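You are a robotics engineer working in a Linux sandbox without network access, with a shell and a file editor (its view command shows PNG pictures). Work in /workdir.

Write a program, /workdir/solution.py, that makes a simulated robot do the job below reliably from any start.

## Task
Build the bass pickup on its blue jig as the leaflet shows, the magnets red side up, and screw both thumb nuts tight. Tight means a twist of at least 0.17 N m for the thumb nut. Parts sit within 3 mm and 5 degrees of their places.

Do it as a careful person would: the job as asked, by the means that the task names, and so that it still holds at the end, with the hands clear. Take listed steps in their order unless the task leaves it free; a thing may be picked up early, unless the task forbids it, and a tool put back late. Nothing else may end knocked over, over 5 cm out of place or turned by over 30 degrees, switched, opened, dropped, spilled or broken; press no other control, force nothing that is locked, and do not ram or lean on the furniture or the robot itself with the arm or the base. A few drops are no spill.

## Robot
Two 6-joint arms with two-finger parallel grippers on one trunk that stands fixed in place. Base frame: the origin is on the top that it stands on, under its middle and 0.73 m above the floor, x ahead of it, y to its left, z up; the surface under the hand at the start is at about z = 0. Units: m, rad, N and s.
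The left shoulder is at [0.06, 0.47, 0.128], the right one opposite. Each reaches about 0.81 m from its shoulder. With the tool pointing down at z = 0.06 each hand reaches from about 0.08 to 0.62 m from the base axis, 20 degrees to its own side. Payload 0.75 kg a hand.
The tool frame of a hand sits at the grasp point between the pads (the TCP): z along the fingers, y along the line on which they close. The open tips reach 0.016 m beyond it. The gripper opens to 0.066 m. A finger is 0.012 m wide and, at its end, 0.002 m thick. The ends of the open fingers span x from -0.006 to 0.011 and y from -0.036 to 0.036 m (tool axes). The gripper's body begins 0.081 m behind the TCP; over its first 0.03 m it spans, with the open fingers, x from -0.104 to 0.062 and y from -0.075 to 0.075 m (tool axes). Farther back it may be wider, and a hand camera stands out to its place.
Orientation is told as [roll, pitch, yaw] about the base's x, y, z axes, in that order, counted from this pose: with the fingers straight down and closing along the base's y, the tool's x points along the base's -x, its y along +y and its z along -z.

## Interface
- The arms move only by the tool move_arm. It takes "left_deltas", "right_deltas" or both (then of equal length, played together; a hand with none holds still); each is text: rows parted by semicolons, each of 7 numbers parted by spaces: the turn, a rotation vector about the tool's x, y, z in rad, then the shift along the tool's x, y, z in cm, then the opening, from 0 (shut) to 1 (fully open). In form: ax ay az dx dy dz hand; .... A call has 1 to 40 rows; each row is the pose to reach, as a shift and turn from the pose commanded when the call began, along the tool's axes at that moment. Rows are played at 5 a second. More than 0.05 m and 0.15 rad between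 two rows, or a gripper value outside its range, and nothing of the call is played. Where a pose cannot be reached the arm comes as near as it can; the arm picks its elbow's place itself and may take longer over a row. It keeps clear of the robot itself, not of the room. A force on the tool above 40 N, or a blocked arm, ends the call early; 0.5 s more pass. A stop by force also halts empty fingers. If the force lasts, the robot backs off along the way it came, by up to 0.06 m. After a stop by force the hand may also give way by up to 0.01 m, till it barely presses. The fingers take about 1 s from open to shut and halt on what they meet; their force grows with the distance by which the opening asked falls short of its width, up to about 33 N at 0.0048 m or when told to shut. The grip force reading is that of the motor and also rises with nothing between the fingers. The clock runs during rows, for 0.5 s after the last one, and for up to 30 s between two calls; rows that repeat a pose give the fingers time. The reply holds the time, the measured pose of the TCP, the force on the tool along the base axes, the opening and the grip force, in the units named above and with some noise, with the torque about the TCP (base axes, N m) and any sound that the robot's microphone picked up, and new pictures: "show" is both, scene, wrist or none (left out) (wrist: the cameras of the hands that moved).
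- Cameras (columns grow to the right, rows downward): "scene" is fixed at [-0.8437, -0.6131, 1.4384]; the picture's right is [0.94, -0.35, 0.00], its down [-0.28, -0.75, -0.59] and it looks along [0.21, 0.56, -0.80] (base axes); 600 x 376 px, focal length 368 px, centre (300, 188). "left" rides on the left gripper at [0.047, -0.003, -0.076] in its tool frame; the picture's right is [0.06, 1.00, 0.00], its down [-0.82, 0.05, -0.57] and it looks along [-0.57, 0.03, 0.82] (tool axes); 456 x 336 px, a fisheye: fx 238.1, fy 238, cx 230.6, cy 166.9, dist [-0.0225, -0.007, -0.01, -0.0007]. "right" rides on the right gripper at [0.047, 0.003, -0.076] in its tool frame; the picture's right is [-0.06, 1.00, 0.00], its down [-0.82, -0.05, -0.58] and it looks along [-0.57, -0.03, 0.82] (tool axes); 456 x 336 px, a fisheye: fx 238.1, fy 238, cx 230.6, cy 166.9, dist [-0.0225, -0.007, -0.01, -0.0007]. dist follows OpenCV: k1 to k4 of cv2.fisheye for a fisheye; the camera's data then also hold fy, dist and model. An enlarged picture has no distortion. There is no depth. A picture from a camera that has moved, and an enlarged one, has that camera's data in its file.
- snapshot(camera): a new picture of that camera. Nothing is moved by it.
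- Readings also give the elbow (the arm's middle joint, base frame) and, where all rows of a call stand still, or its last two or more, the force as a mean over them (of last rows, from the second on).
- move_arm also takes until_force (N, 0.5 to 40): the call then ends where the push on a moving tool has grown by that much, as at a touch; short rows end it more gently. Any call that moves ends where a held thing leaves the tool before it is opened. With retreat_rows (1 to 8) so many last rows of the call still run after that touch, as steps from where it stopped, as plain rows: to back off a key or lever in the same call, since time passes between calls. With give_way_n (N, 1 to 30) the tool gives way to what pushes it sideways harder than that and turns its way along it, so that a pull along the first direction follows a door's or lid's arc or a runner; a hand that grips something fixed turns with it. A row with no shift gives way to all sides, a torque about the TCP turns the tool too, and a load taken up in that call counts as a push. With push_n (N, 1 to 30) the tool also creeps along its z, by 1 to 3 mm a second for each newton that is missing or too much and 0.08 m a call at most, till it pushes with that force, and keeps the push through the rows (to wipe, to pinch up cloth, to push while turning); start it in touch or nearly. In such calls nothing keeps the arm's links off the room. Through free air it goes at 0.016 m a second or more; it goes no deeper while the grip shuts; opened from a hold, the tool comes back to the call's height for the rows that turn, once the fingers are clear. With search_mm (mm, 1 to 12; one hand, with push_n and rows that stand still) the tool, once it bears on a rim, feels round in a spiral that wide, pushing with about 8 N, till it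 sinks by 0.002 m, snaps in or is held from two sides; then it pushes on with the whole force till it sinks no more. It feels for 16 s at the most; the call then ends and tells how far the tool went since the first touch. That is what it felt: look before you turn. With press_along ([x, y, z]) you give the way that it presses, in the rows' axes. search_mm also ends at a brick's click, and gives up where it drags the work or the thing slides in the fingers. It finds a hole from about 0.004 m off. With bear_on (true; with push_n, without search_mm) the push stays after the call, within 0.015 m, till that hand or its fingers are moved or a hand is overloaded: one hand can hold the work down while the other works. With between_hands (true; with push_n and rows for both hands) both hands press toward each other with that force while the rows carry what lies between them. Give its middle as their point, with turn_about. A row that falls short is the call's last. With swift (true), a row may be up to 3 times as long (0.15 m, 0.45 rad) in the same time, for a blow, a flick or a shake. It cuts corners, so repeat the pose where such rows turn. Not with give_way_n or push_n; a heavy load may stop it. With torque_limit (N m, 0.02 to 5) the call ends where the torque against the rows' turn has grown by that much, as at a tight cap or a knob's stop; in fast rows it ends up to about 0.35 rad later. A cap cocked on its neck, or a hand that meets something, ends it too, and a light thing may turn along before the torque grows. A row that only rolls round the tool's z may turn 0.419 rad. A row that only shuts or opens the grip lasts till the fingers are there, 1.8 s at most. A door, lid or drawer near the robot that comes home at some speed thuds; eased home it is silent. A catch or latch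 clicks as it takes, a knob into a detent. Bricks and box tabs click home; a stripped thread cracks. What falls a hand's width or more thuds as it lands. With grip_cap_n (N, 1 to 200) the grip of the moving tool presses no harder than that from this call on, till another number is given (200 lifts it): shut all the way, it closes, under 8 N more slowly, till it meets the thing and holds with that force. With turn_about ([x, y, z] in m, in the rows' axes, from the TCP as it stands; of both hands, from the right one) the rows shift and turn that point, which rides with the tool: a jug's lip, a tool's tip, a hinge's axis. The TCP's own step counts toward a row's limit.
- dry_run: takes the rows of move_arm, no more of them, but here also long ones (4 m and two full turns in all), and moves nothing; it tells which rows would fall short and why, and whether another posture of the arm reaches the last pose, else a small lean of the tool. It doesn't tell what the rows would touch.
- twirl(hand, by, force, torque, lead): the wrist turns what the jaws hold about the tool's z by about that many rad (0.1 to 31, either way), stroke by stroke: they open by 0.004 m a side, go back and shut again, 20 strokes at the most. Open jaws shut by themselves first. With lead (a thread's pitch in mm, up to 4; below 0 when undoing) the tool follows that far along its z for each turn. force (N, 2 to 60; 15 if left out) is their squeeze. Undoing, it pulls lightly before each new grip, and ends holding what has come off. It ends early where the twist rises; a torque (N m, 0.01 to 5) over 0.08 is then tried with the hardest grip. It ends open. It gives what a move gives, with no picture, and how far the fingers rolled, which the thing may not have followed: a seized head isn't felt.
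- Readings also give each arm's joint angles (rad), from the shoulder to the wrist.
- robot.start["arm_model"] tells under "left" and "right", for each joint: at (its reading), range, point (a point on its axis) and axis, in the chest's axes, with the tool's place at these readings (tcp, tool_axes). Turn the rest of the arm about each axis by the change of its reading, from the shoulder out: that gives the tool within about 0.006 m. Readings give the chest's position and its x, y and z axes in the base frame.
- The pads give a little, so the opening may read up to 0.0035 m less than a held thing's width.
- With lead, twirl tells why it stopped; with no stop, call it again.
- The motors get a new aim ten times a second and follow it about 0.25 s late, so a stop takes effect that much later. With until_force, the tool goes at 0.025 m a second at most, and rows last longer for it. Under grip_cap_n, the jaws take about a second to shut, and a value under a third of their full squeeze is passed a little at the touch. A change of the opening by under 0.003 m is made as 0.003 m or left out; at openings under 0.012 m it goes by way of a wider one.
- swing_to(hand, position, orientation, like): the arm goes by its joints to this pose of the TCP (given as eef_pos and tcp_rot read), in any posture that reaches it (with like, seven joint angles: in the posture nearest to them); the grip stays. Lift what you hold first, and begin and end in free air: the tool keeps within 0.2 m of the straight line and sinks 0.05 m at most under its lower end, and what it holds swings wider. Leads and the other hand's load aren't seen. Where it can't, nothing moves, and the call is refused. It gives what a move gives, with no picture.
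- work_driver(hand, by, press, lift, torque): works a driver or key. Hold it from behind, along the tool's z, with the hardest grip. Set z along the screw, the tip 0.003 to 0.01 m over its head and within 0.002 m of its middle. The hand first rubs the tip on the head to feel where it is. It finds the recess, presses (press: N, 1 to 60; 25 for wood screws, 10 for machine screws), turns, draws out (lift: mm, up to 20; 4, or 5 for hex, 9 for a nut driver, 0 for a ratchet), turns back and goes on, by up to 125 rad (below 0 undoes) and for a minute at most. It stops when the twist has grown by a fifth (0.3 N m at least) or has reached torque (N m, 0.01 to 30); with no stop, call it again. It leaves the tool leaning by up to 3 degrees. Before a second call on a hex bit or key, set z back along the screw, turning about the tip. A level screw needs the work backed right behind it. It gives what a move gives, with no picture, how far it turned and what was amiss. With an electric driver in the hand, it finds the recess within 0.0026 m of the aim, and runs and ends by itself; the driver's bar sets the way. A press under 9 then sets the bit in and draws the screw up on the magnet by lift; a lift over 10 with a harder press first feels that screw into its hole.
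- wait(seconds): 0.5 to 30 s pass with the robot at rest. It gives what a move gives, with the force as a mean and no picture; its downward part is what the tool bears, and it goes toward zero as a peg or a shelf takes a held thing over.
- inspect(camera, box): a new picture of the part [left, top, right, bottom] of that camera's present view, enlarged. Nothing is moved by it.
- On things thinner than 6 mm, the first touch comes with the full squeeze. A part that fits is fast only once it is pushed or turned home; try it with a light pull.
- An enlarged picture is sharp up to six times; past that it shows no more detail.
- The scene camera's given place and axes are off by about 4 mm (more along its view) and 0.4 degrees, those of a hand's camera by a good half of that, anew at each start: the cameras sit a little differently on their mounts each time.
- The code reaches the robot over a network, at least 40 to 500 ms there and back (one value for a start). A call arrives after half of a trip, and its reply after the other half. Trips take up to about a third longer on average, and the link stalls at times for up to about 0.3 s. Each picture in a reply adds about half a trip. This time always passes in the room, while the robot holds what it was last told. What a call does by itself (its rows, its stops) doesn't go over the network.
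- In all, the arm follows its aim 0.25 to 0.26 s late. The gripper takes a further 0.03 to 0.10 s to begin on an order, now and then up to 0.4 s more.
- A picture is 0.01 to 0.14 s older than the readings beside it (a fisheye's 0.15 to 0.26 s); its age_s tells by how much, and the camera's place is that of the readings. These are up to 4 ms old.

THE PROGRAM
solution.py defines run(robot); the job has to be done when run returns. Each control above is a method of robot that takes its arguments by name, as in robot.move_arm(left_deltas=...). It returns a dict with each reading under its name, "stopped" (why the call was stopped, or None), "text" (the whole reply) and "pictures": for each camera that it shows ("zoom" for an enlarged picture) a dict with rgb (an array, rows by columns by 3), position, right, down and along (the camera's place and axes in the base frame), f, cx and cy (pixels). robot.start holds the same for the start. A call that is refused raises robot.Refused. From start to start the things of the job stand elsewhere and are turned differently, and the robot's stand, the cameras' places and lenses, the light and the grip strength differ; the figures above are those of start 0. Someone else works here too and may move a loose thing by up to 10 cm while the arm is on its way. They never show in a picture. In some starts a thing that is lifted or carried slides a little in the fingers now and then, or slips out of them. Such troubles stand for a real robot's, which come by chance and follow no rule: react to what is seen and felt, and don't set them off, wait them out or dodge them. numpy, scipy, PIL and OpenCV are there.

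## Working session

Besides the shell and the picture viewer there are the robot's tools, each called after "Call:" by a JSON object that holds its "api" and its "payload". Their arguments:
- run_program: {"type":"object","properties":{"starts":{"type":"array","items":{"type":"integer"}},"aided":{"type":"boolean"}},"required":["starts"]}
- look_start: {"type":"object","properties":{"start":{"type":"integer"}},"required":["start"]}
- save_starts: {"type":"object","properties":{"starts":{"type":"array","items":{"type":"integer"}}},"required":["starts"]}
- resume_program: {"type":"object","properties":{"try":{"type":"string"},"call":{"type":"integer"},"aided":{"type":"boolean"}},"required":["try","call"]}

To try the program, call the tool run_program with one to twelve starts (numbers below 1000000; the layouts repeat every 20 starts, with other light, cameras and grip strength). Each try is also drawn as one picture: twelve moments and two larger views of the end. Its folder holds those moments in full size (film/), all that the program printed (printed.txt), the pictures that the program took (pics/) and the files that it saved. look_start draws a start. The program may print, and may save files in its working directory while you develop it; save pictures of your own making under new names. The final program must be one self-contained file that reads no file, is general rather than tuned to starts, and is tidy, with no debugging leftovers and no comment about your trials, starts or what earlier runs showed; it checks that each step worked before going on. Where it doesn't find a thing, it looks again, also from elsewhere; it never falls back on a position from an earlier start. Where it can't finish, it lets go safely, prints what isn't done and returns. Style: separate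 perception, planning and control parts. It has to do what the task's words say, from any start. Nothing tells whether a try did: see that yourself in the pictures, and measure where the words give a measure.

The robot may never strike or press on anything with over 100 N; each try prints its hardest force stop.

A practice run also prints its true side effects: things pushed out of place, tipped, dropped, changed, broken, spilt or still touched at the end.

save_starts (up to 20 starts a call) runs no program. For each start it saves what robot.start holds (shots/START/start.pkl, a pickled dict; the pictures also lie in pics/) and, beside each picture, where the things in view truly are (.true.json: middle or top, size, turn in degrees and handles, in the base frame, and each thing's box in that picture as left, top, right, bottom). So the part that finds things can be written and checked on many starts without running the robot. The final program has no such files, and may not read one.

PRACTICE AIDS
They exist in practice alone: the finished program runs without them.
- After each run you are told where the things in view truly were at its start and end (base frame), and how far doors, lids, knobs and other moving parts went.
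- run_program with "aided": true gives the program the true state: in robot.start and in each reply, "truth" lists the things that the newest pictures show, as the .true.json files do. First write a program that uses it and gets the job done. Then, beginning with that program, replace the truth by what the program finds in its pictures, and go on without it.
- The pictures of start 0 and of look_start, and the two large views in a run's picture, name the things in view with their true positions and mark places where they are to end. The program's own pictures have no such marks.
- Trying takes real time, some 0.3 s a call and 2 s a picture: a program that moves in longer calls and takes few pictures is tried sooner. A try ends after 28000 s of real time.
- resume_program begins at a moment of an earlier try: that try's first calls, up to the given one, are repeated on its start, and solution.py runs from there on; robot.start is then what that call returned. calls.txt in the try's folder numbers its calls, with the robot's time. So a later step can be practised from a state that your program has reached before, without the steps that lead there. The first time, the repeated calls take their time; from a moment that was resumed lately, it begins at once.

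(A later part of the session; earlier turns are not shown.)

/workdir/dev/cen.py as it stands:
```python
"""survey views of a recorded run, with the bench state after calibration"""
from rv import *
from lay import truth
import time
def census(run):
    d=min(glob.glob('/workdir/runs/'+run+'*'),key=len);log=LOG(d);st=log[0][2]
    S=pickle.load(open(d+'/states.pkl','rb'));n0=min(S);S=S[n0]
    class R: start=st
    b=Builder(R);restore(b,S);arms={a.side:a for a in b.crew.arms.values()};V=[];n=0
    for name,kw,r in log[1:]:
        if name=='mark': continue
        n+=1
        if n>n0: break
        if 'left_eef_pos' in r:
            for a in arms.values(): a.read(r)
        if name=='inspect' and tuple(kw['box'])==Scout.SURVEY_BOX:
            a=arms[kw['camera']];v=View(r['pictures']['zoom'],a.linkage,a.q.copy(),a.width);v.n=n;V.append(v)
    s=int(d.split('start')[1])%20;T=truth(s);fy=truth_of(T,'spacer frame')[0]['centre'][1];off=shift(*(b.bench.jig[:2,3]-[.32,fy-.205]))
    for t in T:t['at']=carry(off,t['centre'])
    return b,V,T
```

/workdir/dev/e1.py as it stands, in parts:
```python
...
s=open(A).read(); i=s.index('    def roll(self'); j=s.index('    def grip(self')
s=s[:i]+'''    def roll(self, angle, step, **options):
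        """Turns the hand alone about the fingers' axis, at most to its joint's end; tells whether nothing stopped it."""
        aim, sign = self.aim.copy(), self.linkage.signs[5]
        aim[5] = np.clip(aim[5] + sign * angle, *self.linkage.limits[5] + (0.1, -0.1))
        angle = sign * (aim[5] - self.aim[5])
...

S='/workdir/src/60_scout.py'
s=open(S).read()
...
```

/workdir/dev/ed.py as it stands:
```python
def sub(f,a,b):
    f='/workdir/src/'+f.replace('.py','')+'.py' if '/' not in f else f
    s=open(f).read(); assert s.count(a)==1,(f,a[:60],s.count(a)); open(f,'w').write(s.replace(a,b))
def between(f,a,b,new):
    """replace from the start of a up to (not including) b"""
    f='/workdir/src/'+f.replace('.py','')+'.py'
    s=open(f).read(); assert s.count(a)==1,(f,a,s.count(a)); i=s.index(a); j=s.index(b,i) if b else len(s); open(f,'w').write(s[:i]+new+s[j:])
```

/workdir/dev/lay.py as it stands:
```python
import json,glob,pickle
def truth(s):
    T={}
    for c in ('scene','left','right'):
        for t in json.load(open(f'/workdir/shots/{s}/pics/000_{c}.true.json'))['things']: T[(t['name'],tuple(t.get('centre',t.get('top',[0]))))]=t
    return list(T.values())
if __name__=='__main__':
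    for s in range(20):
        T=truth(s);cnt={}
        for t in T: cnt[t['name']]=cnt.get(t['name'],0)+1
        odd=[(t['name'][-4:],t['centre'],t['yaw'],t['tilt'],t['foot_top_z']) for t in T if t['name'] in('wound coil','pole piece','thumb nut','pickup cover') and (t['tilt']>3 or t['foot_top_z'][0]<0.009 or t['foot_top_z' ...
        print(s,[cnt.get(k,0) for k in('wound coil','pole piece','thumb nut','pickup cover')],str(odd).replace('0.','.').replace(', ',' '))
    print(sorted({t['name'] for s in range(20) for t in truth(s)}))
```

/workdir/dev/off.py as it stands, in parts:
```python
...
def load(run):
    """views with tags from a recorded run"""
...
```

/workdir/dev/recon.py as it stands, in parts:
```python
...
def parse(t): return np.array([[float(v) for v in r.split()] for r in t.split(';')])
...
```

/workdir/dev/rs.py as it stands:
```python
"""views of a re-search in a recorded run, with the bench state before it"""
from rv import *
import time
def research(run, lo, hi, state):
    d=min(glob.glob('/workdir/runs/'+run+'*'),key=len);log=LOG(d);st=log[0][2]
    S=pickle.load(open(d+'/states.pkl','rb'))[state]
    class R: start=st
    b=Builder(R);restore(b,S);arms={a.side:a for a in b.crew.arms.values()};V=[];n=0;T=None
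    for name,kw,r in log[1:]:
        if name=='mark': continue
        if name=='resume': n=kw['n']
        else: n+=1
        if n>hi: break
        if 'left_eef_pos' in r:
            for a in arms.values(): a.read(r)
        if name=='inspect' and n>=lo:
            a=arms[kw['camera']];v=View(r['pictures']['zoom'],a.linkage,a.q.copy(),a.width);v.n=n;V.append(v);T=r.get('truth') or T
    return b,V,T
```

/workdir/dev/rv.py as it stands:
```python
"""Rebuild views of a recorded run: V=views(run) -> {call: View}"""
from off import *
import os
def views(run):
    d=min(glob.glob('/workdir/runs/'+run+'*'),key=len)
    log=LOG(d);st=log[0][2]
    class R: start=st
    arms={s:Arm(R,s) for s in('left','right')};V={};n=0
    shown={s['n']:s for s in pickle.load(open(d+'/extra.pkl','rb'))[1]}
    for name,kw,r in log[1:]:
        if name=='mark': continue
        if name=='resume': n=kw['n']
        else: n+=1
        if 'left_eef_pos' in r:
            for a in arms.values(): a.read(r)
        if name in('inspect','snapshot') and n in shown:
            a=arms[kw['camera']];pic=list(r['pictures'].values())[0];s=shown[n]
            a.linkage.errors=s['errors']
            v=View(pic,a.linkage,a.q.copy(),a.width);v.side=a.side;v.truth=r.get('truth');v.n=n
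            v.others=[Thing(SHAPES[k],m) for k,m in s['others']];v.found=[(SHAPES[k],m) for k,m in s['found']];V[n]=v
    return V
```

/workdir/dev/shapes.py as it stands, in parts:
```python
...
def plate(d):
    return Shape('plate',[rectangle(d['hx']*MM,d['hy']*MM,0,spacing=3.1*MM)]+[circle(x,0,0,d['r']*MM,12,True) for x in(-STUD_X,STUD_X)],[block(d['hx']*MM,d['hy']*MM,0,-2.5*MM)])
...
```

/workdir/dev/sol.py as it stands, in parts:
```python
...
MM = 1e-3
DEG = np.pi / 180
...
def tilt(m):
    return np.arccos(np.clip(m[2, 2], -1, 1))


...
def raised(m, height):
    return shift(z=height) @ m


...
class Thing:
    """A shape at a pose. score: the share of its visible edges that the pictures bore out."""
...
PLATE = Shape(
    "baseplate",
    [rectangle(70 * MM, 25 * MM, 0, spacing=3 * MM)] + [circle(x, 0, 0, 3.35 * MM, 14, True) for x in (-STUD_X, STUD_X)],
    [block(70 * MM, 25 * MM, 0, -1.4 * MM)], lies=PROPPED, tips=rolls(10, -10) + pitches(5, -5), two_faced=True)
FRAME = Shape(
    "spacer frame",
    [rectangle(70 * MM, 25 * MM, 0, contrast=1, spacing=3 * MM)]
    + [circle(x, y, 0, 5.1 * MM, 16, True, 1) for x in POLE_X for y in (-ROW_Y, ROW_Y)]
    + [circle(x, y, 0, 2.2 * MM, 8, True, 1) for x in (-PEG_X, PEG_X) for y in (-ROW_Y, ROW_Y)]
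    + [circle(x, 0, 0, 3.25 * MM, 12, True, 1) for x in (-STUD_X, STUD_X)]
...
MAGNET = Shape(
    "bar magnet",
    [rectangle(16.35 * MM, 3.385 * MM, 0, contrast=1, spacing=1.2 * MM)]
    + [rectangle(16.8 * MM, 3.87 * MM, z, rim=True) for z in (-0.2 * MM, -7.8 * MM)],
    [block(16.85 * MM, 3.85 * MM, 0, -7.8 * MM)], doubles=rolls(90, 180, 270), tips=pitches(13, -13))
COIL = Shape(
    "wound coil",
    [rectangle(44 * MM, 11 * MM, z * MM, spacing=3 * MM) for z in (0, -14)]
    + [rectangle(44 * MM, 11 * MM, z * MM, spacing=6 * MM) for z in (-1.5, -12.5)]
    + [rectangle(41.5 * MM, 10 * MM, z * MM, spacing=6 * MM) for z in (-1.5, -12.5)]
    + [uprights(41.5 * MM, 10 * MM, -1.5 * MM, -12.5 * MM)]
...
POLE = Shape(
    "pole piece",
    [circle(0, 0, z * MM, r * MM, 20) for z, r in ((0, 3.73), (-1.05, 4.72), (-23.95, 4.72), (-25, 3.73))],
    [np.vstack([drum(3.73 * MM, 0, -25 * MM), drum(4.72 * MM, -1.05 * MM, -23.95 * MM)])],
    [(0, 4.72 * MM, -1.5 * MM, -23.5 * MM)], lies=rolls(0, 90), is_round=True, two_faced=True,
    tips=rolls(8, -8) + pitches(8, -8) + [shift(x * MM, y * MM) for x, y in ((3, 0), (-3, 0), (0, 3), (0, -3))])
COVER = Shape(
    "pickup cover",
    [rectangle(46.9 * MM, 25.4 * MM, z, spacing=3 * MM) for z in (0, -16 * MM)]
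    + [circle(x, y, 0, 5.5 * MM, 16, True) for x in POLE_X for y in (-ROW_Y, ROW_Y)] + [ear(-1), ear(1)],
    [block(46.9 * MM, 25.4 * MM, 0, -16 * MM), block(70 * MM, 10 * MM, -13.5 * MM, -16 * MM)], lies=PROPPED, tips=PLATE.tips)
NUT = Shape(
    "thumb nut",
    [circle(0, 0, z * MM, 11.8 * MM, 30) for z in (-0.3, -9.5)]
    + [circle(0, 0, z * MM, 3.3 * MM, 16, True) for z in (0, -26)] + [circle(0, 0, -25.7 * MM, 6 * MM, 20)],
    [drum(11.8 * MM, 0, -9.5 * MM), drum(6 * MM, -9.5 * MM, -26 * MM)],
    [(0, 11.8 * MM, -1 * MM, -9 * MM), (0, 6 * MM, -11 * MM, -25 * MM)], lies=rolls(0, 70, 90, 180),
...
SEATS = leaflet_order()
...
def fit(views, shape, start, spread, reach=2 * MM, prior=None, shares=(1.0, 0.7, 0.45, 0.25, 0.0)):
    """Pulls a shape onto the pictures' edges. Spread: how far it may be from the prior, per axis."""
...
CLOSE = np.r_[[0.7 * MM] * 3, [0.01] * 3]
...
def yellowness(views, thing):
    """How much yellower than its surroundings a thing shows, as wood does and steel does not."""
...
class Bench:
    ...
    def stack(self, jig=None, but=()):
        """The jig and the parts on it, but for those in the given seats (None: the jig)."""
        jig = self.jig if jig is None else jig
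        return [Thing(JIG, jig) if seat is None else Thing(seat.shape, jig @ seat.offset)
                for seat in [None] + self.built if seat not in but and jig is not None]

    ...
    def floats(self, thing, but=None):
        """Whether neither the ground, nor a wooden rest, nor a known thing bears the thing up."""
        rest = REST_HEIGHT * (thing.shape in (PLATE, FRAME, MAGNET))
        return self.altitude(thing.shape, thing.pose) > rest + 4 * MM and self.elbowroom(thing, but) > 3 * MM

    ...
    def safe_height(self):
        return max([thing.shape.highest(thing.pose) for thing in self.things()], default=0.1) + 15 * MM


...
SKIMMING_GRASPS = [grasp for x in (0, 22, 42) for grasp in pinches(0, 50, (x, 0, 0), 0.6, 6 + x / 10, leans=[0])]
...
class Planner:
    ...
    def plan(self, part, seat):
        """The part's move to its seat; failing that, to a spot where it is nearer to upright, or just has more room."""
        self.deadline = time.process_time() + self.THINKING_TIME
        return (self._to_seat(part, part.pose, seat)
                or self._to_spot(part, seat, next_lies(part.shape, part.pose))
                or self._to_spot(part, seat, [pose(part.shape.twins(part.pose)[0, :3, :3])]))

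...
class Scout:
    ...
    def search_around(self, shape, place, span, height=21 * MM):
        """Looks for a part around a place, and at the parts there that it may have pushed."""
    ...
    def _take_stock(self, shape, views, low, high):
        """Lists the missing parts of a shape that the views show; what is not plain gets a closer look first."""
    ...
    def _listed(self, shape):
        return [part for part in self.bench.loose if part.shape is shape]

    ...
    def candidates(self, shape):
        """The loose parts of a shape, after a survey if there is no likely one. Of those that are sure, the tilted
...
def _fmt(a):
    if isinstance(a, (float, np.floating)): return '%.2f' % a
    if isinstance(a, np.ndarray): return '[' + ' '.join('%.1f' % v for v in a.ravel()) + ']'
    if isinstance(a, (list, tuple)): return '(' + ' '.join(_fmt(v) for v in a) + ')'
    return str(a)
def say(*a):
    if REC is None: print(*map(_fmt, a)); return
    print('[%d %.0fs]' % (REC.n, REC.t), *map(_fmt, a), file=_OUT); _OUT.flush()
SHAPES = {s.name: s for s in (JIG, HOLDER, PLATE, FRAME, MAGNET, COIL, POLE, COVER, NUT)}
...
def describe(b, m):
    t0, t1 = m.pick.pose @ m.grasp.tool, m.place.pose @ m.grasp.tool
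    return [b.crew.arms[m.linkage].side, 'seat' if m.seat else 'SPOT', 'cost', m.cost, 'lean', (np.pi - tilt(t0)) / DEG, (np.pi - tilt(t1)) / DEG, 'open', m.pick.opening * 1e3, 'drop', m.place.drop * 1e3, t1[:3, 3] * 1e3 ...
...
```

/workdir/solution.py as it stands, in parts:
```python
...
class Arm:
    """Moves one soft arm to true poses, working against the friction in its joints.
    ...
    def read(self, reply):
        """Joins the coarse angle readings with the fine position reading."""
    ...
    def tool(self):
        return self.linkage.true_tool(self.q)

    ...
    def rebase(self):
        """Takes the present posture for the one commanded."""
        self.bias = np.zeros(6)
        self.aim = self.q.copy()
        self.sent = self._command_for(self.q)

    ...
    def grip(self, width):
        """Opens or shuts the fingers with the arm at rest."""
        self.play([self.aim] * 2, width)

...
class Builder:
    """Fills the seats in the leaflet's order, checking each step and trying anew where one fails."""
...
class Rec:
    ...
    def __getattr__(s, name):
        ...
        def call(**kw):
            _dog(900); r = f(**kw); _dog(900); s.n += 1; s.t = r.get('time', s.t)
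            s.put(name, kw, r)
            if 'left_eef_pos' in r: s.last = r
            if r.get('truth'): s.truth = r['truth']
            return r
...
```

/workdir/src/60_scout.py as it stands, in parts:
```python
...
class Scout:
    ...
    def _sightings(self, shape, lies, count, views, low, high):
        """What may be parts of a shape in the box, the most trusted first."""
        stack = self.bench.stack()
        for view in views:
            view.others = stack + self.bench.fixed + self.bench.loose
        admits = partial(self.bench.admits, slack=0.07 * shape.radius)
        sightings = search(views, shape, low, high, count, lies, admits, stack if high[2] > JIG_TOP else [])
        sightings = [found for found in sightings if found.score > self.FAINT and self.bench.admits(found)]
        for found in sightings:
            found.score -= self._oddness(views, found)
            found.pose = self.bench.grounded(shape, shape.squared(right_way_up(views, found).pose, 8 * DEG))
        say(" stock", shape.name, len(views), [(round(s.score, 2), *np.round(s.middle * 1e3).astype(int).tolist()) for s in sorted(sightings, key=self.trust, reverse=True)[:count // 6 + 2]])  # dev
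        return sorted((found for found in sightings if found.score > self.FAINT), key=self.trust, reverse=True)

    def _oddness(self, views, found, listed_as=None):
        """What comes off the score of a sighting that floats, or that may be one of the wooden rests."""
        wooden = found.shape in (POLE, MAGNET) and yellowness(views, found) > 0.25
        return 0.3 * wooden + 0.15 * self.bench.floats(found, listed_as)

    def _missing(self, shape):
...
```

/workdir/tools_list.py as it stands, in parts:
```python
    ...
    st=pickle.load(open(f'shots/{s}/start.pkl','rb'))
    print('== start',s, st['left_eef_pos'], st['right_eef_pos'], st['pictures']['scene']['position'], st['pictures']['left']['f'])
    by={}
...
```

```bash
cd /workdir; sed -n 55,72p runs/023_start24/dev.txt | cut -c1-200; cd dev; cat > t1.py <<'E'
from rs import *
import sol,sys,time
from multiprocessing import Pool
def job(a):
    run,lo,hi,state,shape,place=a;out=[]
    sol.say=lambda *a:out.append(' '.join(map(sol._fmt,a)))
    b,V,T=research(run,lo,hi,state);sh=SHAPES[shape]
    b.bench.loose=[p for p in b.bench.loose if p.shape is not sh]
    place=np.r_[place,0.03];span=0.11;t=time.time()
    b.scout._views_around=lambda p,s,h:(V[:4],np.r_[p[:2]-s,0],np.r_[p[:2]+s,h])
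    b.scout.search_around(sh,place,span,b.bench.safe_height())
    out.append('%s views %d %.0fs'%(run,len(V),time.time()-t))
    out.append(str([(t['name'],np.round(np.array(t['centre'])*1e3),{k:v for k,v in t.items() if k in('yaw','tilt')}) for t in (T or []) if t['name'] in(shape,'spacer frame')]))
    for p in b.scout.candidates(sh) if b.scout._listed(sh) else []:
        t=time.time();m=b.planner.plan(p,[s for s in SEATS if s.shape is sh][0])
        out.append('  part %s tilt %.0f score %.2f plan %.1fs %s'%(np.round(p.middle*1e3),tilt(p.pose)/DEG,p.score,time.time()-t,m and sol._fmt(describe(b,m))+(' SKIM' if m.grasp in SKIMMING_GRASPS else '')))
    return '\n'.join(out)
J=[('023_start24',281,289,271,'baseplate',(.30,.13)),('022_start17',102,110,92,'baseplate',(.3,.2)),('023_start29',264,273,256,'baseplate',(.3,.2)),('022_start8',130,137,119,'spacer frame',(.31,.22)),('022_start8',148,155,137,'spacer frame',(.31,.22))]
if __name__=='__main__':
    for o in Pool(2).imap(job,J): print(o,flush=True)
E
python3 - <<'E'
import pickle
for r in ('023_start24','022_start17','023_start29','022_start8'): print(r,sorted(pickle.load(open('/workdir/runs/%s/states.pkl'%r,'rb')))[:6])
E
grep -h "MOVE baseplate" ../runs/023_start24/dev.txt ../runs/022_start17/dev.txt ../runs/023_start29/dev.txt | cut -c1-150; grep -h "MOVE spacer" ../runs/022_start8/dev.txt | cut -c1-150
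```

```text
[278 686s]   gripped 49.30 32.60 [0.9 -1.2 0.1 2.8 3.5 -0.7]
[280 690s]    STOP row 6 (left hand): the held thing left the tool ()
[280 690s]   LOST 0.00
[289 709s]  stock baseplate 4 ((0.47 267 188 40) (0.39 312 142 35) (0.39 363 142 36) (0.38 313 143 36))
[298 732s]  stock baseplate 4 ((0.38 266 188 40) (0.36 312 144 36))
[307 754s]  stock baseplate 4 ((0.44 362 142 35) (0.41 267 111 43) (0.37 319 188 35))
[316 776s]  stock baseplate 4 ()
[325 798s]  stock baseplate 4 ((0.60 269 188 36) (0.37 319 187 37) (0.38 362 141 32))
[325 798s] === STATE 0 real 1446
[325 798s] MOVE baseplate 0 [269.1 188.3 35.6] (left seat cost 0.11 lean 0.00 0.00 open 64.00 drop 2.60 [322.1 37.2 53.9])
[328 809s]   sight baseplate 0.60 115 [6.3 -0.7 -5.7 53.7 59.5 -48.1]
[328 809s] === STATE 0 real 1454
[328 809s] MOVE baseplate 0 [268.3 182.0 29.9] (left seat cost 2.76 lean 4.59 0.00 open 64.00 drop 0.20 [322.1 37.2 56.4])
[331 817s]   sight baseplate 0.61 117 [0.0 -0.3 -0.7 -1.8 32.6 11.6]
[332 819s]    settle 0 True [0.3 -0.2 1.3 -0.8 -2.9 3.7]
[333 821s]    settle 0 True [0.1 -0.3 -0.0 0.4 -0.6 -5.7]
[334 823s]   gripped 0.00 25.80 [-0.5 -0.7 -2.2 3.4 -5.6 -4.5]
[336 826s] === STATE 0 real 1476
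023_start24 [272, 325, 328, 336, 339, 347]
022_start17 [92, 110, 129, 152, 173, 192]
023_start29 [256, 273, 302, 328, 351, 378]
022_start8 [92, 119, 137, 155, 179, 182]
[272 672s] MOVE baseplate 0 [233.3 239.2 20.5] (left seat cost 0.06 lean 0.00 0.00 open 64.00 drop 2.60 [322.1 30.1 53.9])
[325 798s] MOVE baseplate 0 [269.1 188.3 35.6] (left seat cost 0.11 lean 0.00 0.00 open 64.00 drop 2.60 [322.1 37.2 53.9])
[328 809s] MOVE baseplate 0 [268.3 182.0 29.9] (left seat cost 2.76 lean 4.59 0.00 open 64.00 drop 0.20 [322.1 37.2 56.4])
[336 826s] MOVE baseplate 0 [268.1 182.1 29.2] (left seat cost 3.31 lean 6.07 0.00 open 64.00 drop 0.20 [322.1 30.1 56.4])
[92 184s] MOVE baseplate 0 [227.9 241.2 21.0] (left seat cost 0.06 lean 0.00 0.00 open 64.00 drop 2.60 [316.3 31.9 53.9])
[110 251s] MOVE baseplate 0 [246.1 211.4 20.8] (left seat cost 0.60 lean 0.00 0.00 open 64.00 drop 2.60 [316.4 39.0 53.9])
[256 625s] MOVE baseplate 0 [233.2 242.8 21.9] (left seat cost 0.06 lean 0.00 0.00 open 64.00 drop 2.60 [329.2 36.3 53.9])
[273 660s] MOVE baseplate 0 [237.7 242.5 22.4] (left seat cost 0.11 lean 0.00 0.00 open 64.00 drop 2.60 [329.1 43.4 53.9])
[119 264s] MOVE spacer frame 1 [318.7 236.6 24.0] (left seat cost 0.01 lean 0.00 0.00 open 64.00 drop 0.00 [320.6 33.5 60.0])
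[137 299s] MOVE spacer frame 1 [329.0 210.6 21.5] (left seat cost 0.08 lean 0.01 0.00 open 64.00 drop 0.00 [320.4 26.4 60.0])
[155 337s] MOVE spacer frame 1 [328.4 211.4 21.8] (left seat cost 0.11 lean 0.01 0.00 open 64.00 drop 0.00 [320.4 26.4 60.0])
```

```bash
cd /workdir/dev; sed -i "s/^J=.*/J=[('023_start24',281,289,272,'baseplate',(.28,.17)),('022_start17',102,110,92,'baseplate',(.24,.22)),('023_start29',264,273,256,'baseplate',(.24,.24)),('022_start8',130,137,119,'spacer frame',(.32,.22)),('022_start8',148,155,137,'spacer frame',(.32,.2)),('023_start24',340,347,339,'baseplate',(.27,.18))]/" t1.py; time python3 t1.py 2>&1 | cut -c1-330
```

```text
 stock spacer frame 4 ((0.72 324 238 24) (0.56 326 257 23))
 stock bar magnet 4 ((0.80 391 203 21))
 stock pole piece 4 ()
 stock pole piece 4 ()
 stock baseplate 4 ((0.88 268 187 28) (0.38 362 142 32) (0.38 313 143 37) (0.35 325 206 13))
023_start24 views 4 14s
[('baseplate', array([265., 188.,  27.]), {'yaw': -91.0, 'tilt': 12}), ('spacer frame', array([321., 239.,  24.]), {'yaw': -94.0, 'tilt': 0})]
  part [268. 187.  28.] tilt 12 score 0.88 plan 0.2s (left seat cost 3.51 lean 3.26 9.00 open 64.00 drop 3.34 [322.3 54.1 54.3])
 stock spacer frame 4 ((0.96 313 240 23) (0.71 314 259 22))
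 stock baseplate 4 ((0.92 246 211 20) (0.90 314 240 26) (0.37 318 208 17))
022_start17 views 4 5s
[('baseplate', array([249., 210.,  21.]), {'yaw': -90.0, 'tilt': 0}), ('spacer frame', array([315., 240.,  24.]), {'yaw': -90.0, 'tilt': 0})]
  part [246. 211.  20.] tilt 0 score 0.92 plan 0.1s (left seat cost 0.42 lean 0.00 0.00 open 64.00 drop 2.60 [316.3 31.9 53.9])
 stock spacer frame 4 ((0.97 318 244 25) (0.55 318 263 25))
 stock baseplate 4 ((0.93 238 243 22) (0.34 284 199 18))
023_start29 views 4 6s
[('baseplate', array([234., 240.,  21.]), {'yaw': -89.0, 'tilt': 0}), ('spacer frame', array([315., 240.,  24.]), {'yaw': -90.0, 'tilt': 0})]
  part [238. 243.  22.] tilt 0 score 0.93 plan 0.0s (left seat cost 0.07 lean 0.00 0.00 open 64.00 drop 2.60 [329.2 36.3 53.9])
 stock bar magnet 4 ((0.94 393 270 20))
 stock bar magnet 4 ((0.94 392 200 21))
 stock spacer frame 4 ((0.92 329 211 21) (0.55 329 192 23) (0.51 330 249 16))
022_start8 views 4 7s
[('spacer frame', array([325., 214.,  22.]), {'yaw': -90.0, 'tilt': 5})]
  part [329. 211.  21.] tilt 0 score 0.92 plan 0.0s (left seat cost 0.03 lean 0.01 0.00 open 64.00 drop 0.00 [320.4 26.4 60.0])
 stock bar magnet 4 ((0.94 393 270 22))
 stock bar magnet 4 ((0.95 391 200 21))
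 stock pole piece 4 ((0.76 417 139 25) (0.47 421 146 17))
 stock spacer frame 4 ((0.92 328 211 22) (0.55 328 193 23) (0.43 329 249 16))
022_start8 views 4 10s
[('spacer frame', array([325., 215.,  22.]), {'yaw': -90.0, 'tilt': 5})]
  part [328. 211.  22.] tilt 0 score 0.92 plan 0.0s (left seat cost 0.03 lean 0.01 0.00 open 64.00 drop 0.00 [320.4 26.4 60.0])
 stock spacer frame 4 ((0.74 329 238 24) (0.48 329 257 24))
 stock pole piece 4 ()
 stock pole piece 4 ()
 stock baseplate 4 ((0.85 279 189 21))
023_start24 views 4 9s
[('baseplate', array([276., 190.,  21.]), {'yaw': -86.0, 'tilt': 0}), ('spacer frame', array([326., 240.,  24.]), {'yaw': -88.0, 'tilt': 0})]
  part [279. 189.  21.] tilt 0 score 0.85 plan 0.3s (left seat cost 4.28 lean 0.00 0.00 open 64.00 drop 2.60 [322.6 79.2 53.9])
real	0m29.964s
user	0m52.985s
sys	0m1.053s
```

```bash
cd /workdir; sed -n 85,89p runs/023_start24/dev.txt | cut -c1-200; cat dev/raw.py | head -20; cd dev; python3 - <<'E'
from rs import *
b,V,T=research('023_start24',412,421,365)
print([(v.n) for v in V]); print([(t['name'],np.round(np.array(t['centre'])*1e3)) for t in T]); print([(t.shape.name,np.round(t.middle*1e3)) for t in b.bench.fixed])
im=np.hstack([v.rgb for v in V[:3]]);cv2.imwrite('/workdir/view/a.png',cv2.resize(im,None,fx=.7,fy=.7)[...,::-1])
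E
```

```text
[411 969s]  stock baseplate 20 ((0.63 371 -198 13) (0.78 279 189 20) (0.34 394 -22 28))
[421 995s]  stock baseplate 4 ((0.88 351 -197 19))
[421 995s]   NO PLAN (([351.3 -196.7 19.3] 0.00))
[430 1018s]  stock baseplate 4 ()
[430 1018s] === STATE 0 real 1734
"""raw.py RUN n n ...: raw inspect pictures of these calls"""
from off import *
def raws(run, ns):
    d=min(glob.glob('/workdir/runs/'+run+'*'),key=len);ims=[];n=0
    for name,kw,r in LOG(d)[1:]:
        n=kw['n'] if name=='resume' else n+1
        if n in ns and name=='inspect':
            im=np.ascontiguousarray(r['pictures']['zoom']['rgb'][::-1,::-1]);cv2.putText(im,run[-2:]+' '+str(n),(3,14),0,0.5,(0,255,0),1);ims.append(im)
    return ims
if __name__=='__main__':
    ims=[]
    for a in sys.argv[1:]:
        run,ns=a.split(':');ims+=raws(run,[int(x) for x in ns.split(',')])
    sheet(ims,4 if len(ims)>6 else 3,k=0.76 if len(ims)>6 else 1)
[415, 417, 419, 421]
[('baseplate', array([276., 190.,  21.])), ('spacer frame', array([326., 240.,  24.])), ('bar magnet', array([388., 275.,  23.])), ('bar magnet', array([388., 205.,  23.])), ('wound coil', array([ 169., -118.,   17.])), ('wound coil', array([304., -91.,  22.])), ('pole piece', array([ 183., -178.,   25.])), ('pole piece', array([480., -79.,  25.])), ('pole piece', array([ 207., -270.,   25.])), ('pole piece', array([ 262., -253.,   25.])), ('pole piece', array([ 476., -276.,   25.])), ('pole piece', array([430., -76.,  25.])), ('pole piece', array([ 235., -152.,   25.])), ('pickup cover', array([428.,  35.,  20.])), ('thumb nut', array([245.,  -8.,  25.])), ('thumb nut', array([143.,   2.,  13.]))]
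[('wooden holder', array([ 368., -179.,   16.]))]
```

View /workdir/view/a.png

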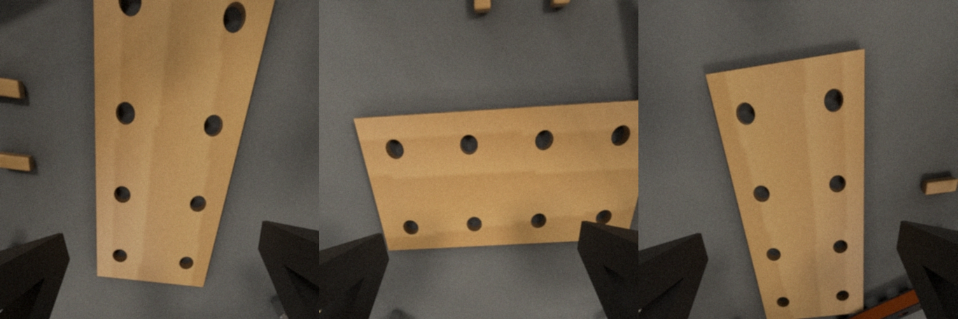

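```bash
cd /workdir; python3 - <<'E'
import sys; sys.path.insert(0,'dev')
from ed import sub
f='/workdir/src/60_scout.py'
sub(f,"""        stack = self.bench.stack()
        for view in views:
            view.others = stack + self.bench.fixed + self.bench.loose
""","""        stack = self.bench.stack()
        sunk = 3 * MM * (shape is PLATE)        # so thin a part could else hide its edges in other things' tops
        for view in views:
            view.others = stack + [Thing(thing.shape, raised(thing.pose, -sunk)) for thing in self.bench.fixed + self.bench.loose]
""")
sub(f,'''        """What comes off the score of a sighting that floats, or that may be one of the wooden rests."""
        wooden = found.shape in (POLE, MAGNET) and yellowness(views, found) > 0.25
        return 0.3 * wooden + 0.15 * self.bench.floats(found, listed_as)
''','''        """What comes off the score of a sighting that floats, may be a wooden rest, or takes the frame for the plate."""
        wooden = found.shape in (POLE, MAGNET) and yellowness(views, found) > 0.25
        holed = found.shape is PLATE and fit(views, FRAME, found.pose, CLOSE, 0.6 * MM).score > 0.62
        if found.shape is PLATE and found.score > 0.6: say("  as frame", found.middle * 1e3, fit(views, FRAME, found.pose, CLOSE, 0.6 * MM).score)  # dev
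        return 0.3 * wooden + 0.6 * holed + 0.15 * self.bench.floats(found, listed_as)
''')
E
python3 build.py; cd dev; sed -i "s/('022_start8',130.*/('023_start24',412,421,365,'baseplate',(.37,-.19))]/" t1.py; time python3 t1.py 2>&1 | grep -v "^\[(" | cut -c1-200;  time python3 cs.py 022_start0 022_start6 023_start23 023_start29 023_start38 023_start24 | cut -c1-300
```

```text
 stock spacer frame 4 ((0.72 324 238 24) (0.56 326 257 23))
 stock bar magnet 4 ((0.80 391 203 21))
 stock pole piece 4 ()
 stock pole piece 4 ()
  as frame [268.3 186.8 27.0] 0.30
 stock baseplate 4 ((0.88 268 187 28) (0.40 362 142 34) (0.38 313 143 37) (0.34 324 237 13))
023_start24 views 4 13s
  part [268. 187.  28.] tilt 12 score 0.88 plan 0.2s (left seat cost 3.51 lean 3.26 9.00 open 64.00 drop 3.34 [322.3 54.1 54.3])
 stock spacer frame 4 ((0.96 313 240 23) (0.71 314 259 22))
  as frame [246.3 211.4 20.3] 0.31
  as frame [313.3 240.3 25.7] 0.79
  as frame [298.9 235.0 14.2] 0.28
 stock baseplate 4 ((0.92 246 211 20) (0.66 299 235 13) (0.42 318 208 17) (0.41 297 208 13))
022_start17 views 4 5s
  part [246. 211.  20.] tilt 0 score 0.92 plan 0.1s (left seat cost 0.42 lean 0.00 0.00 open 64.00 drop 2.60 [316.3 31.9 53.9])
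 stock spacer frame 4 ((0.97 318 244 25) (0.55 318 263 25))
  as frame [237.7 242.5 22.4] 0.33
 stock baseplate 4 ((0.93 238 243 22) (0.53 319 197 29))
023_start29 views 4 6s
  part [238. 243.  22.] tilt 0 score 0.93 plan 0.0s (left seat cost 0.07 lean 0.00 0.00 open 64.00 drop 2.60 [329.2 36.3 53.9])
 stock wound coil 4 ()
 stock baseplate 4 ((0.44 385 -197 19) (0.43 435 -171 27) (0.39 351 -197 19) (0.35 385 -170 20))
 stock baseplate 4 ((0.44 385 -197 19) (0.43 435 -167 25) (0.36 435 -189 18))
 stock baseplate 4 ((0.42 435 -167 21) (0.36 435 -188 20) (0.35 434 -214 27))
  as frame [387.8 -157.1 11.0] 0.63
 stock baseplate 4 ((0.34 396 -242 20) (0.34 340 -242 19) (0.26 388 -157 13))
 stock baseplate 4 ((0.36 435 -189 19) (0.44 385 -197 19))
023_start24 views 4 17s
start0 43s  coils [2, 3] MISSED []
start6 44s  coils [2, 3] MISSED []
start23 69s  coils [1, 1] MISSED []
start29 165s co52 coils [0, 3] MISSED []
start38 62s co42![162,-107,17] co34![202,-172,23] coils [1] MISSED [('wound coil', array([ 181., -140.,   19.]))]
start24 192s  coils [1, 1] MISSED []
real	0m29.908s
user	0m42.916s
sys	0m0.527s

real	6m7.138s
user	9m31.716s
sys	0m3.230s
```

```bash
uptime; cd /workdir; ps aux --sort=-%cpu | head -5 | cut -c1-150; grep -n "sunk\|holed" src/60_scout.py; grep "stock wound coil" runs/023_start38/dev.txt | cut -c1-200
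```

```text
 02:19:01 up 17:13,  0 users,  load average: 0.02, 0.57, 0.84
USER       PID %CPU %MEM    VSZ   RSS TTY      STAT START   TIME COMMAND
root      4540  0.4  0.0      0     0 ?        I    Dec26   1:30 [kdamond.0]
root         1  0.2  0.3  67272 14588 ?        S<Ll Dec26   2:34 /process_api --firecracker-init --addr 0.0.0.0:2024 --max-ws-buffer-size 32768 --bloc
root     10279  0.0  0.0      0     0 ?        I    02:04   0:00 [kworker/0:2-virtio_vsock]
168:        sunk = 3 * MM * (shape is PLATE)        # so thin a part could else hide its edges in other things' tops
170:            view.others = stack + [Thing(thing.shape, raised(thing.pose, -sunk)) for thing in self.bench.fixed + self.bench.loose]
183:        holed = found.shape is PLATE and fit(views, FRAME, found.pose, CLOSE, 0.6 * MM).score > 0.62
185:        return 0.3 * wooden + 0.6 * holed + 0.15 * self.bench.floats(found, listed_as)
331:        sunk = 2 * MM * (seat.shape is MAGNET)      # the frame must not screen what lies flush in it
332:        view.others = self.bench.stack(raised(jig, -sunk), but=[seat])
[92 174s]  stock wound coil 20 ((0.82 273 -170 23) (0.82 273 -170 23) (0.81 273 -170 23) (0.39 275 -190 24) (0.38 273 -132 23))
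[103 220s]  stock wound coil 4 ((0.92 182 -140 23) (0.91 182 -140 23))
```

```bash
cd /workdir/dev; cat > t2.py <<'E'
from cen import *
import sol,sys
from multiprocessing import Pool
def job(run):
    sol.say=lambda *a:None
    b,V,T=census(run);b.bench.loose=[];x,y=b.bench.board[:2,3];out=[run]
    b.scout._look_closer=lambda p,l,h:replace(p,score=0.7)
    for sh in [FRAME, COVER, PLATE, COIL, MAGNET, NUT, POLE]:
        t=time.process_time();w=time.time();b.scout._take_stock(sh,V,np.array([0.08,y-0.47,0]),np.array([x+0.2,y+0.42,21*MM]));out.append('%s %.0f/%.0f'%(sh.name.split()[-1],time.process_time()-t,time.time()-w))
    return ' '.join(out)
if __name__=='__main__':
    for o in Pool(2).imap(job,['023_start24','023_start29']): print(o,flush=True)
E
time python3 t2.py
```

```text
023_start24 frame 51/51 cover 33/34 baseplate 16/16 coil 61/61 magnet 23/23 nut 21/22 piece 29/29
023_start29 frame 29/29 cover 31/31 baseplate 16/16 coil 59/60 magnet 20/20 nut 24/24 piece 25/26
real	3m56.670s
user	7m14.183s
sys	0m5.627s
```

```bash
cd /workdir/dev; cat > t3.py <<'E'
from cen import *
import sol,sys,cProfile,pstats
sol.say=lambda *a:None
for run in ('023_start23','023_start24'):
    b,V,T=census(run);b.bench.loose=[];x,y=b.bench.board[:2,3];print(run,len(V),V[0].rgb.shape,flush=True)
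    b.scout._look_closer=lambda p,l,h:replace(p,score=0.7)
    pr=cProfile.Profile();pr.enable();b.scout._take_stock(COVER,V,np.array([0.08,y-0.47,0]),np.array([x+0.2,y+0.42,21*MM]));pr.disable()
    pstats.Stats(pr).sort_stats('cumtime').print_stats('search|match|_gather|examine|best_attempt|admits|__init__',9)
E
python3 t3.py | grep -v "^$" | cut -c1-130
```

```text
023_start23 40 (456, 456, 3)
         5108523 function calls (5095852 primitive calls) in 18.778 seconds
   Ordered by: cumulative time
   List reduced from 274 to 11 due to restriction <'search|match|_gather|examine|best_attempt|admits|__init__'>
   List reduced from 11 to 9 due to restriction <9>
   ncalls  tottime  percall  cumtime  percall filename:lineno(function)
        1    0.000    0.000   18.333   18.333 /workdir/dev/sol.py:848(search)
       74    0.007    0.000   14.784    0.200 /workdir/dev/sol.py:833(examine)
        3    0.000    0.000   11.463    3.821 /workdir/dev/sol.py:681(best_attempt)
        1    0.023    0.023    1.800    1.800 /workdir/dev/sol.py:757(__init__)
       40    0.107    0.003    1.777    0.044 /workdir/dev/sol.py:771(_gather)
        1    1.447    1.447    1.728    1.728 /workdir/dev/sol.py:800(match)
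       40    0.045    0.001    0.331    0.008 /workdir/dev/sol.py:484(__init__)
       34    0.000    0.000    0.017    0.001 /workdir/dev/sol.py:1078(admits)
023_start24 96 (456, 456, 3)
         14757674 function calls (14719739 primitive calls) in 54.773 seconds
   Ordered by: cumulative time
   List reduced from 264 to 11 due to restriction <'search|match|_gather|examine|best_attempt|admits|__init__'>
   List reduced from 11 to 9 due to restriction <9>
   ncalls  tottime  percall  cumtime  percall filename:lineno(function)
        1    0.000    0.000   53.084   53.084 /workdir/dev/sol.py:848(search)
       71    0.021    0.000   47.857    0.674 /workdir/dev/sol.py:833(examine)
        3    0.000    0.000   35.577   11.859 /workdir/dev/sol.py:681(best_attempt)
        1    0.013    0.013    3.563    3.563 /workdir/dev/sol.py:757(__init__)
       96    0.155    0.002    3.549    0.037 /workdir/dev/sol.py:771(_gather)
        1    1.368    1.368    1.651    1.651 /workdir/dev/sol.py:800(match)
       96    0.061    0.001    0.652    0.007 /workdir/dev/sol.py:484(__init__)
       27    0.000    0.000    0.007    0.000 /workdir/dev/sol.py:1078(admits)
```

Call:
{"api": "save_starts", "payload": {"starts": [41,46,42,45,54,55,59,44,48,49,50,57]}}

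```text
shots/41: start.pkl, pics/000_scene.true.json, pics/000_right.true.json, pics/000_left.true.json
shots/46: start.pkl, pics/000_scene.true.json, pics/000_right.true.json, pics/000_left.true.json
shots/42: start.pkl, pics/000_scene.true.json, pics/000_right.true.json, pics/000_left.true.json
shots/45: start.pkl, pics/000_scene.true.json, pics/000_right.true.json, pics/000_left.true.json
shots/54: start.pkl, pics/000_scene.true.json, pics/000_right.true.json, pics/000_left.true.json
shots/55: start.pkl, pics/000_scene.true.json, pics/000_right.true.json, pics/000_left.true.json
shots/59: start.pkl, pics/000_scene.true.json, pics/000_right.true.json, pics/000_left.true.json
shots/44: start.pkl, pics/000_scene.true.json, pics/000_right.true.json, pics/000_left.true.json
shots/48: start.pkl, pics/000_scene.true.json, pics/000_right.true.json, pics/000_left.true.json
shots/49: start.pkl, pics/000_scene.true.json, pics/000_right.true.json, pics/000_left.true.json
shots/50: start.pkl, pics/000_scene.true.json, pics/000_right.true.json, pics/000_left.true.json
shots/57: start.pkl, pics/000_scene.true.json, pics/000_right.true.json, pics/000_left.true.json
```

```bash
cd /workdir; python3 - <<'E'
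import pickle,numpy as np
plan={41:({8:0.3,14:0.5},18),46:({7:0.8,16:0.3},18),42:({12:0.95,14:0.2,15:0.6},18),45:({6:0.5,14:0.85,16:0.9},18),54:({10:0.2,13:0.7,15:0.15},18),55:({9:0.6,14:0.35,15:0.8},18),
59:({0:0.5,1:0.3,2:0.3,4:0.3},6),44:({0:0.25,1:0.6,3:0.6,5:0.5},6),48:({0:0.75,1:0.45,2:0.9,5:0.2},6),49:({0:0.35,1:0.85,3:0.45,4:0.8},6),50:({0:0.6,1:0.15,2:0.7,5:0.9},6),57:({0:0.15,1:0.7,3:0.2,4:0.6},6)}
rows=[]
for s,(d,last) in plan.items():
    st=pickle.load(open('shots/%d/start.pkl'%s,'rb'));rows.append((s,[float(v) for v in list(st['left_eef_pos'])+list(st['right_eef_pos'])],d,last))
open('dev/drill_body.py','w').write('''
_send0, _carry0, _prepare0 = Arm._send, Builder._carry, Builder.prepare
DRILL = {}
def _send(self, steps, aim, options):
    if getattr(self, 'drop', None) is not None and self.load and len(steps) > 3:
        k = max(1, int(self.drop * (len(steps) - 3))); self.drop = None; wide = min(1, (self.width + 0.012) / 0.066)
        rows = "; ".join(" ".join("%.5f" % v for v in (*step[3:], *step[:3] * 100, 0 if j < k else wide)) for j, step in enumerate(steps[:k + 2]))
        self.read(self.robot.move_arm(**{self.side + "_deltas": rows})); self.rebase(); self.grip(0)
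        say('  DRILL', k, len(steps), self.tool[:3, 3] * 1e3)
        return False
    return _send0(self, steps, aim, options)
def _carry(self, arm, tool):
    if self.move.seat and SEATS.index(self.move.seat) in DRILL: arm.drop = DRILL.pop(SEATS.index(self.move.seat))
    return _carry0(self, arm, tool)
def _prepare(self):
    global LAST
    key = np.r_[REC.start['left_eef_pos'], REC.start['right_eef_pos']]
    s, k, d, LAST = min(PLAN, key=lambda p: np.linalg.norm(key - p[1])); DRILL.update(d); say('drill for', s, np.linalg.norm(key - k) * 1e3)
    _prepare0(self)
Arm._send, Builder._carry, Builder.prepare = _send, _carry, _prepare
''')
open('dev/drill.py','w').write('PLAN = %r\n'%rows+open('dev/drill_body.py').read())
K=np.array([r[1] for r in rows]);print(np.sort(np.linalg.norm(K[:,None]-K,axis=2).ravel())[12:15])
E
python3 build.py tries=10 limit=4500 dev/drill.py; python3 -c "
import ast;ast.parse(open('/workdir/solution.py').read())"; tail -5 solution.py | cut -c1-150; cp -r src /tmp/src_0235
```

```text
[0.00755182 0.00755182 0.01844912]
    global LAST
    key = np.r_[REC.start['left_eef_pos'], REC.start['right_eef_pos']]
    s, k, d, LAST = min(PLAN, key=lambda p: np.linalg.norm(key - p[1])); DRILL.update(d); say('drill for', s, np.linalg.norm(key - k) * 1e3)
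    _prepare0(self)
Arm._send, Builder._carry, Builder.prepare = _send, _carry, _prepare
```

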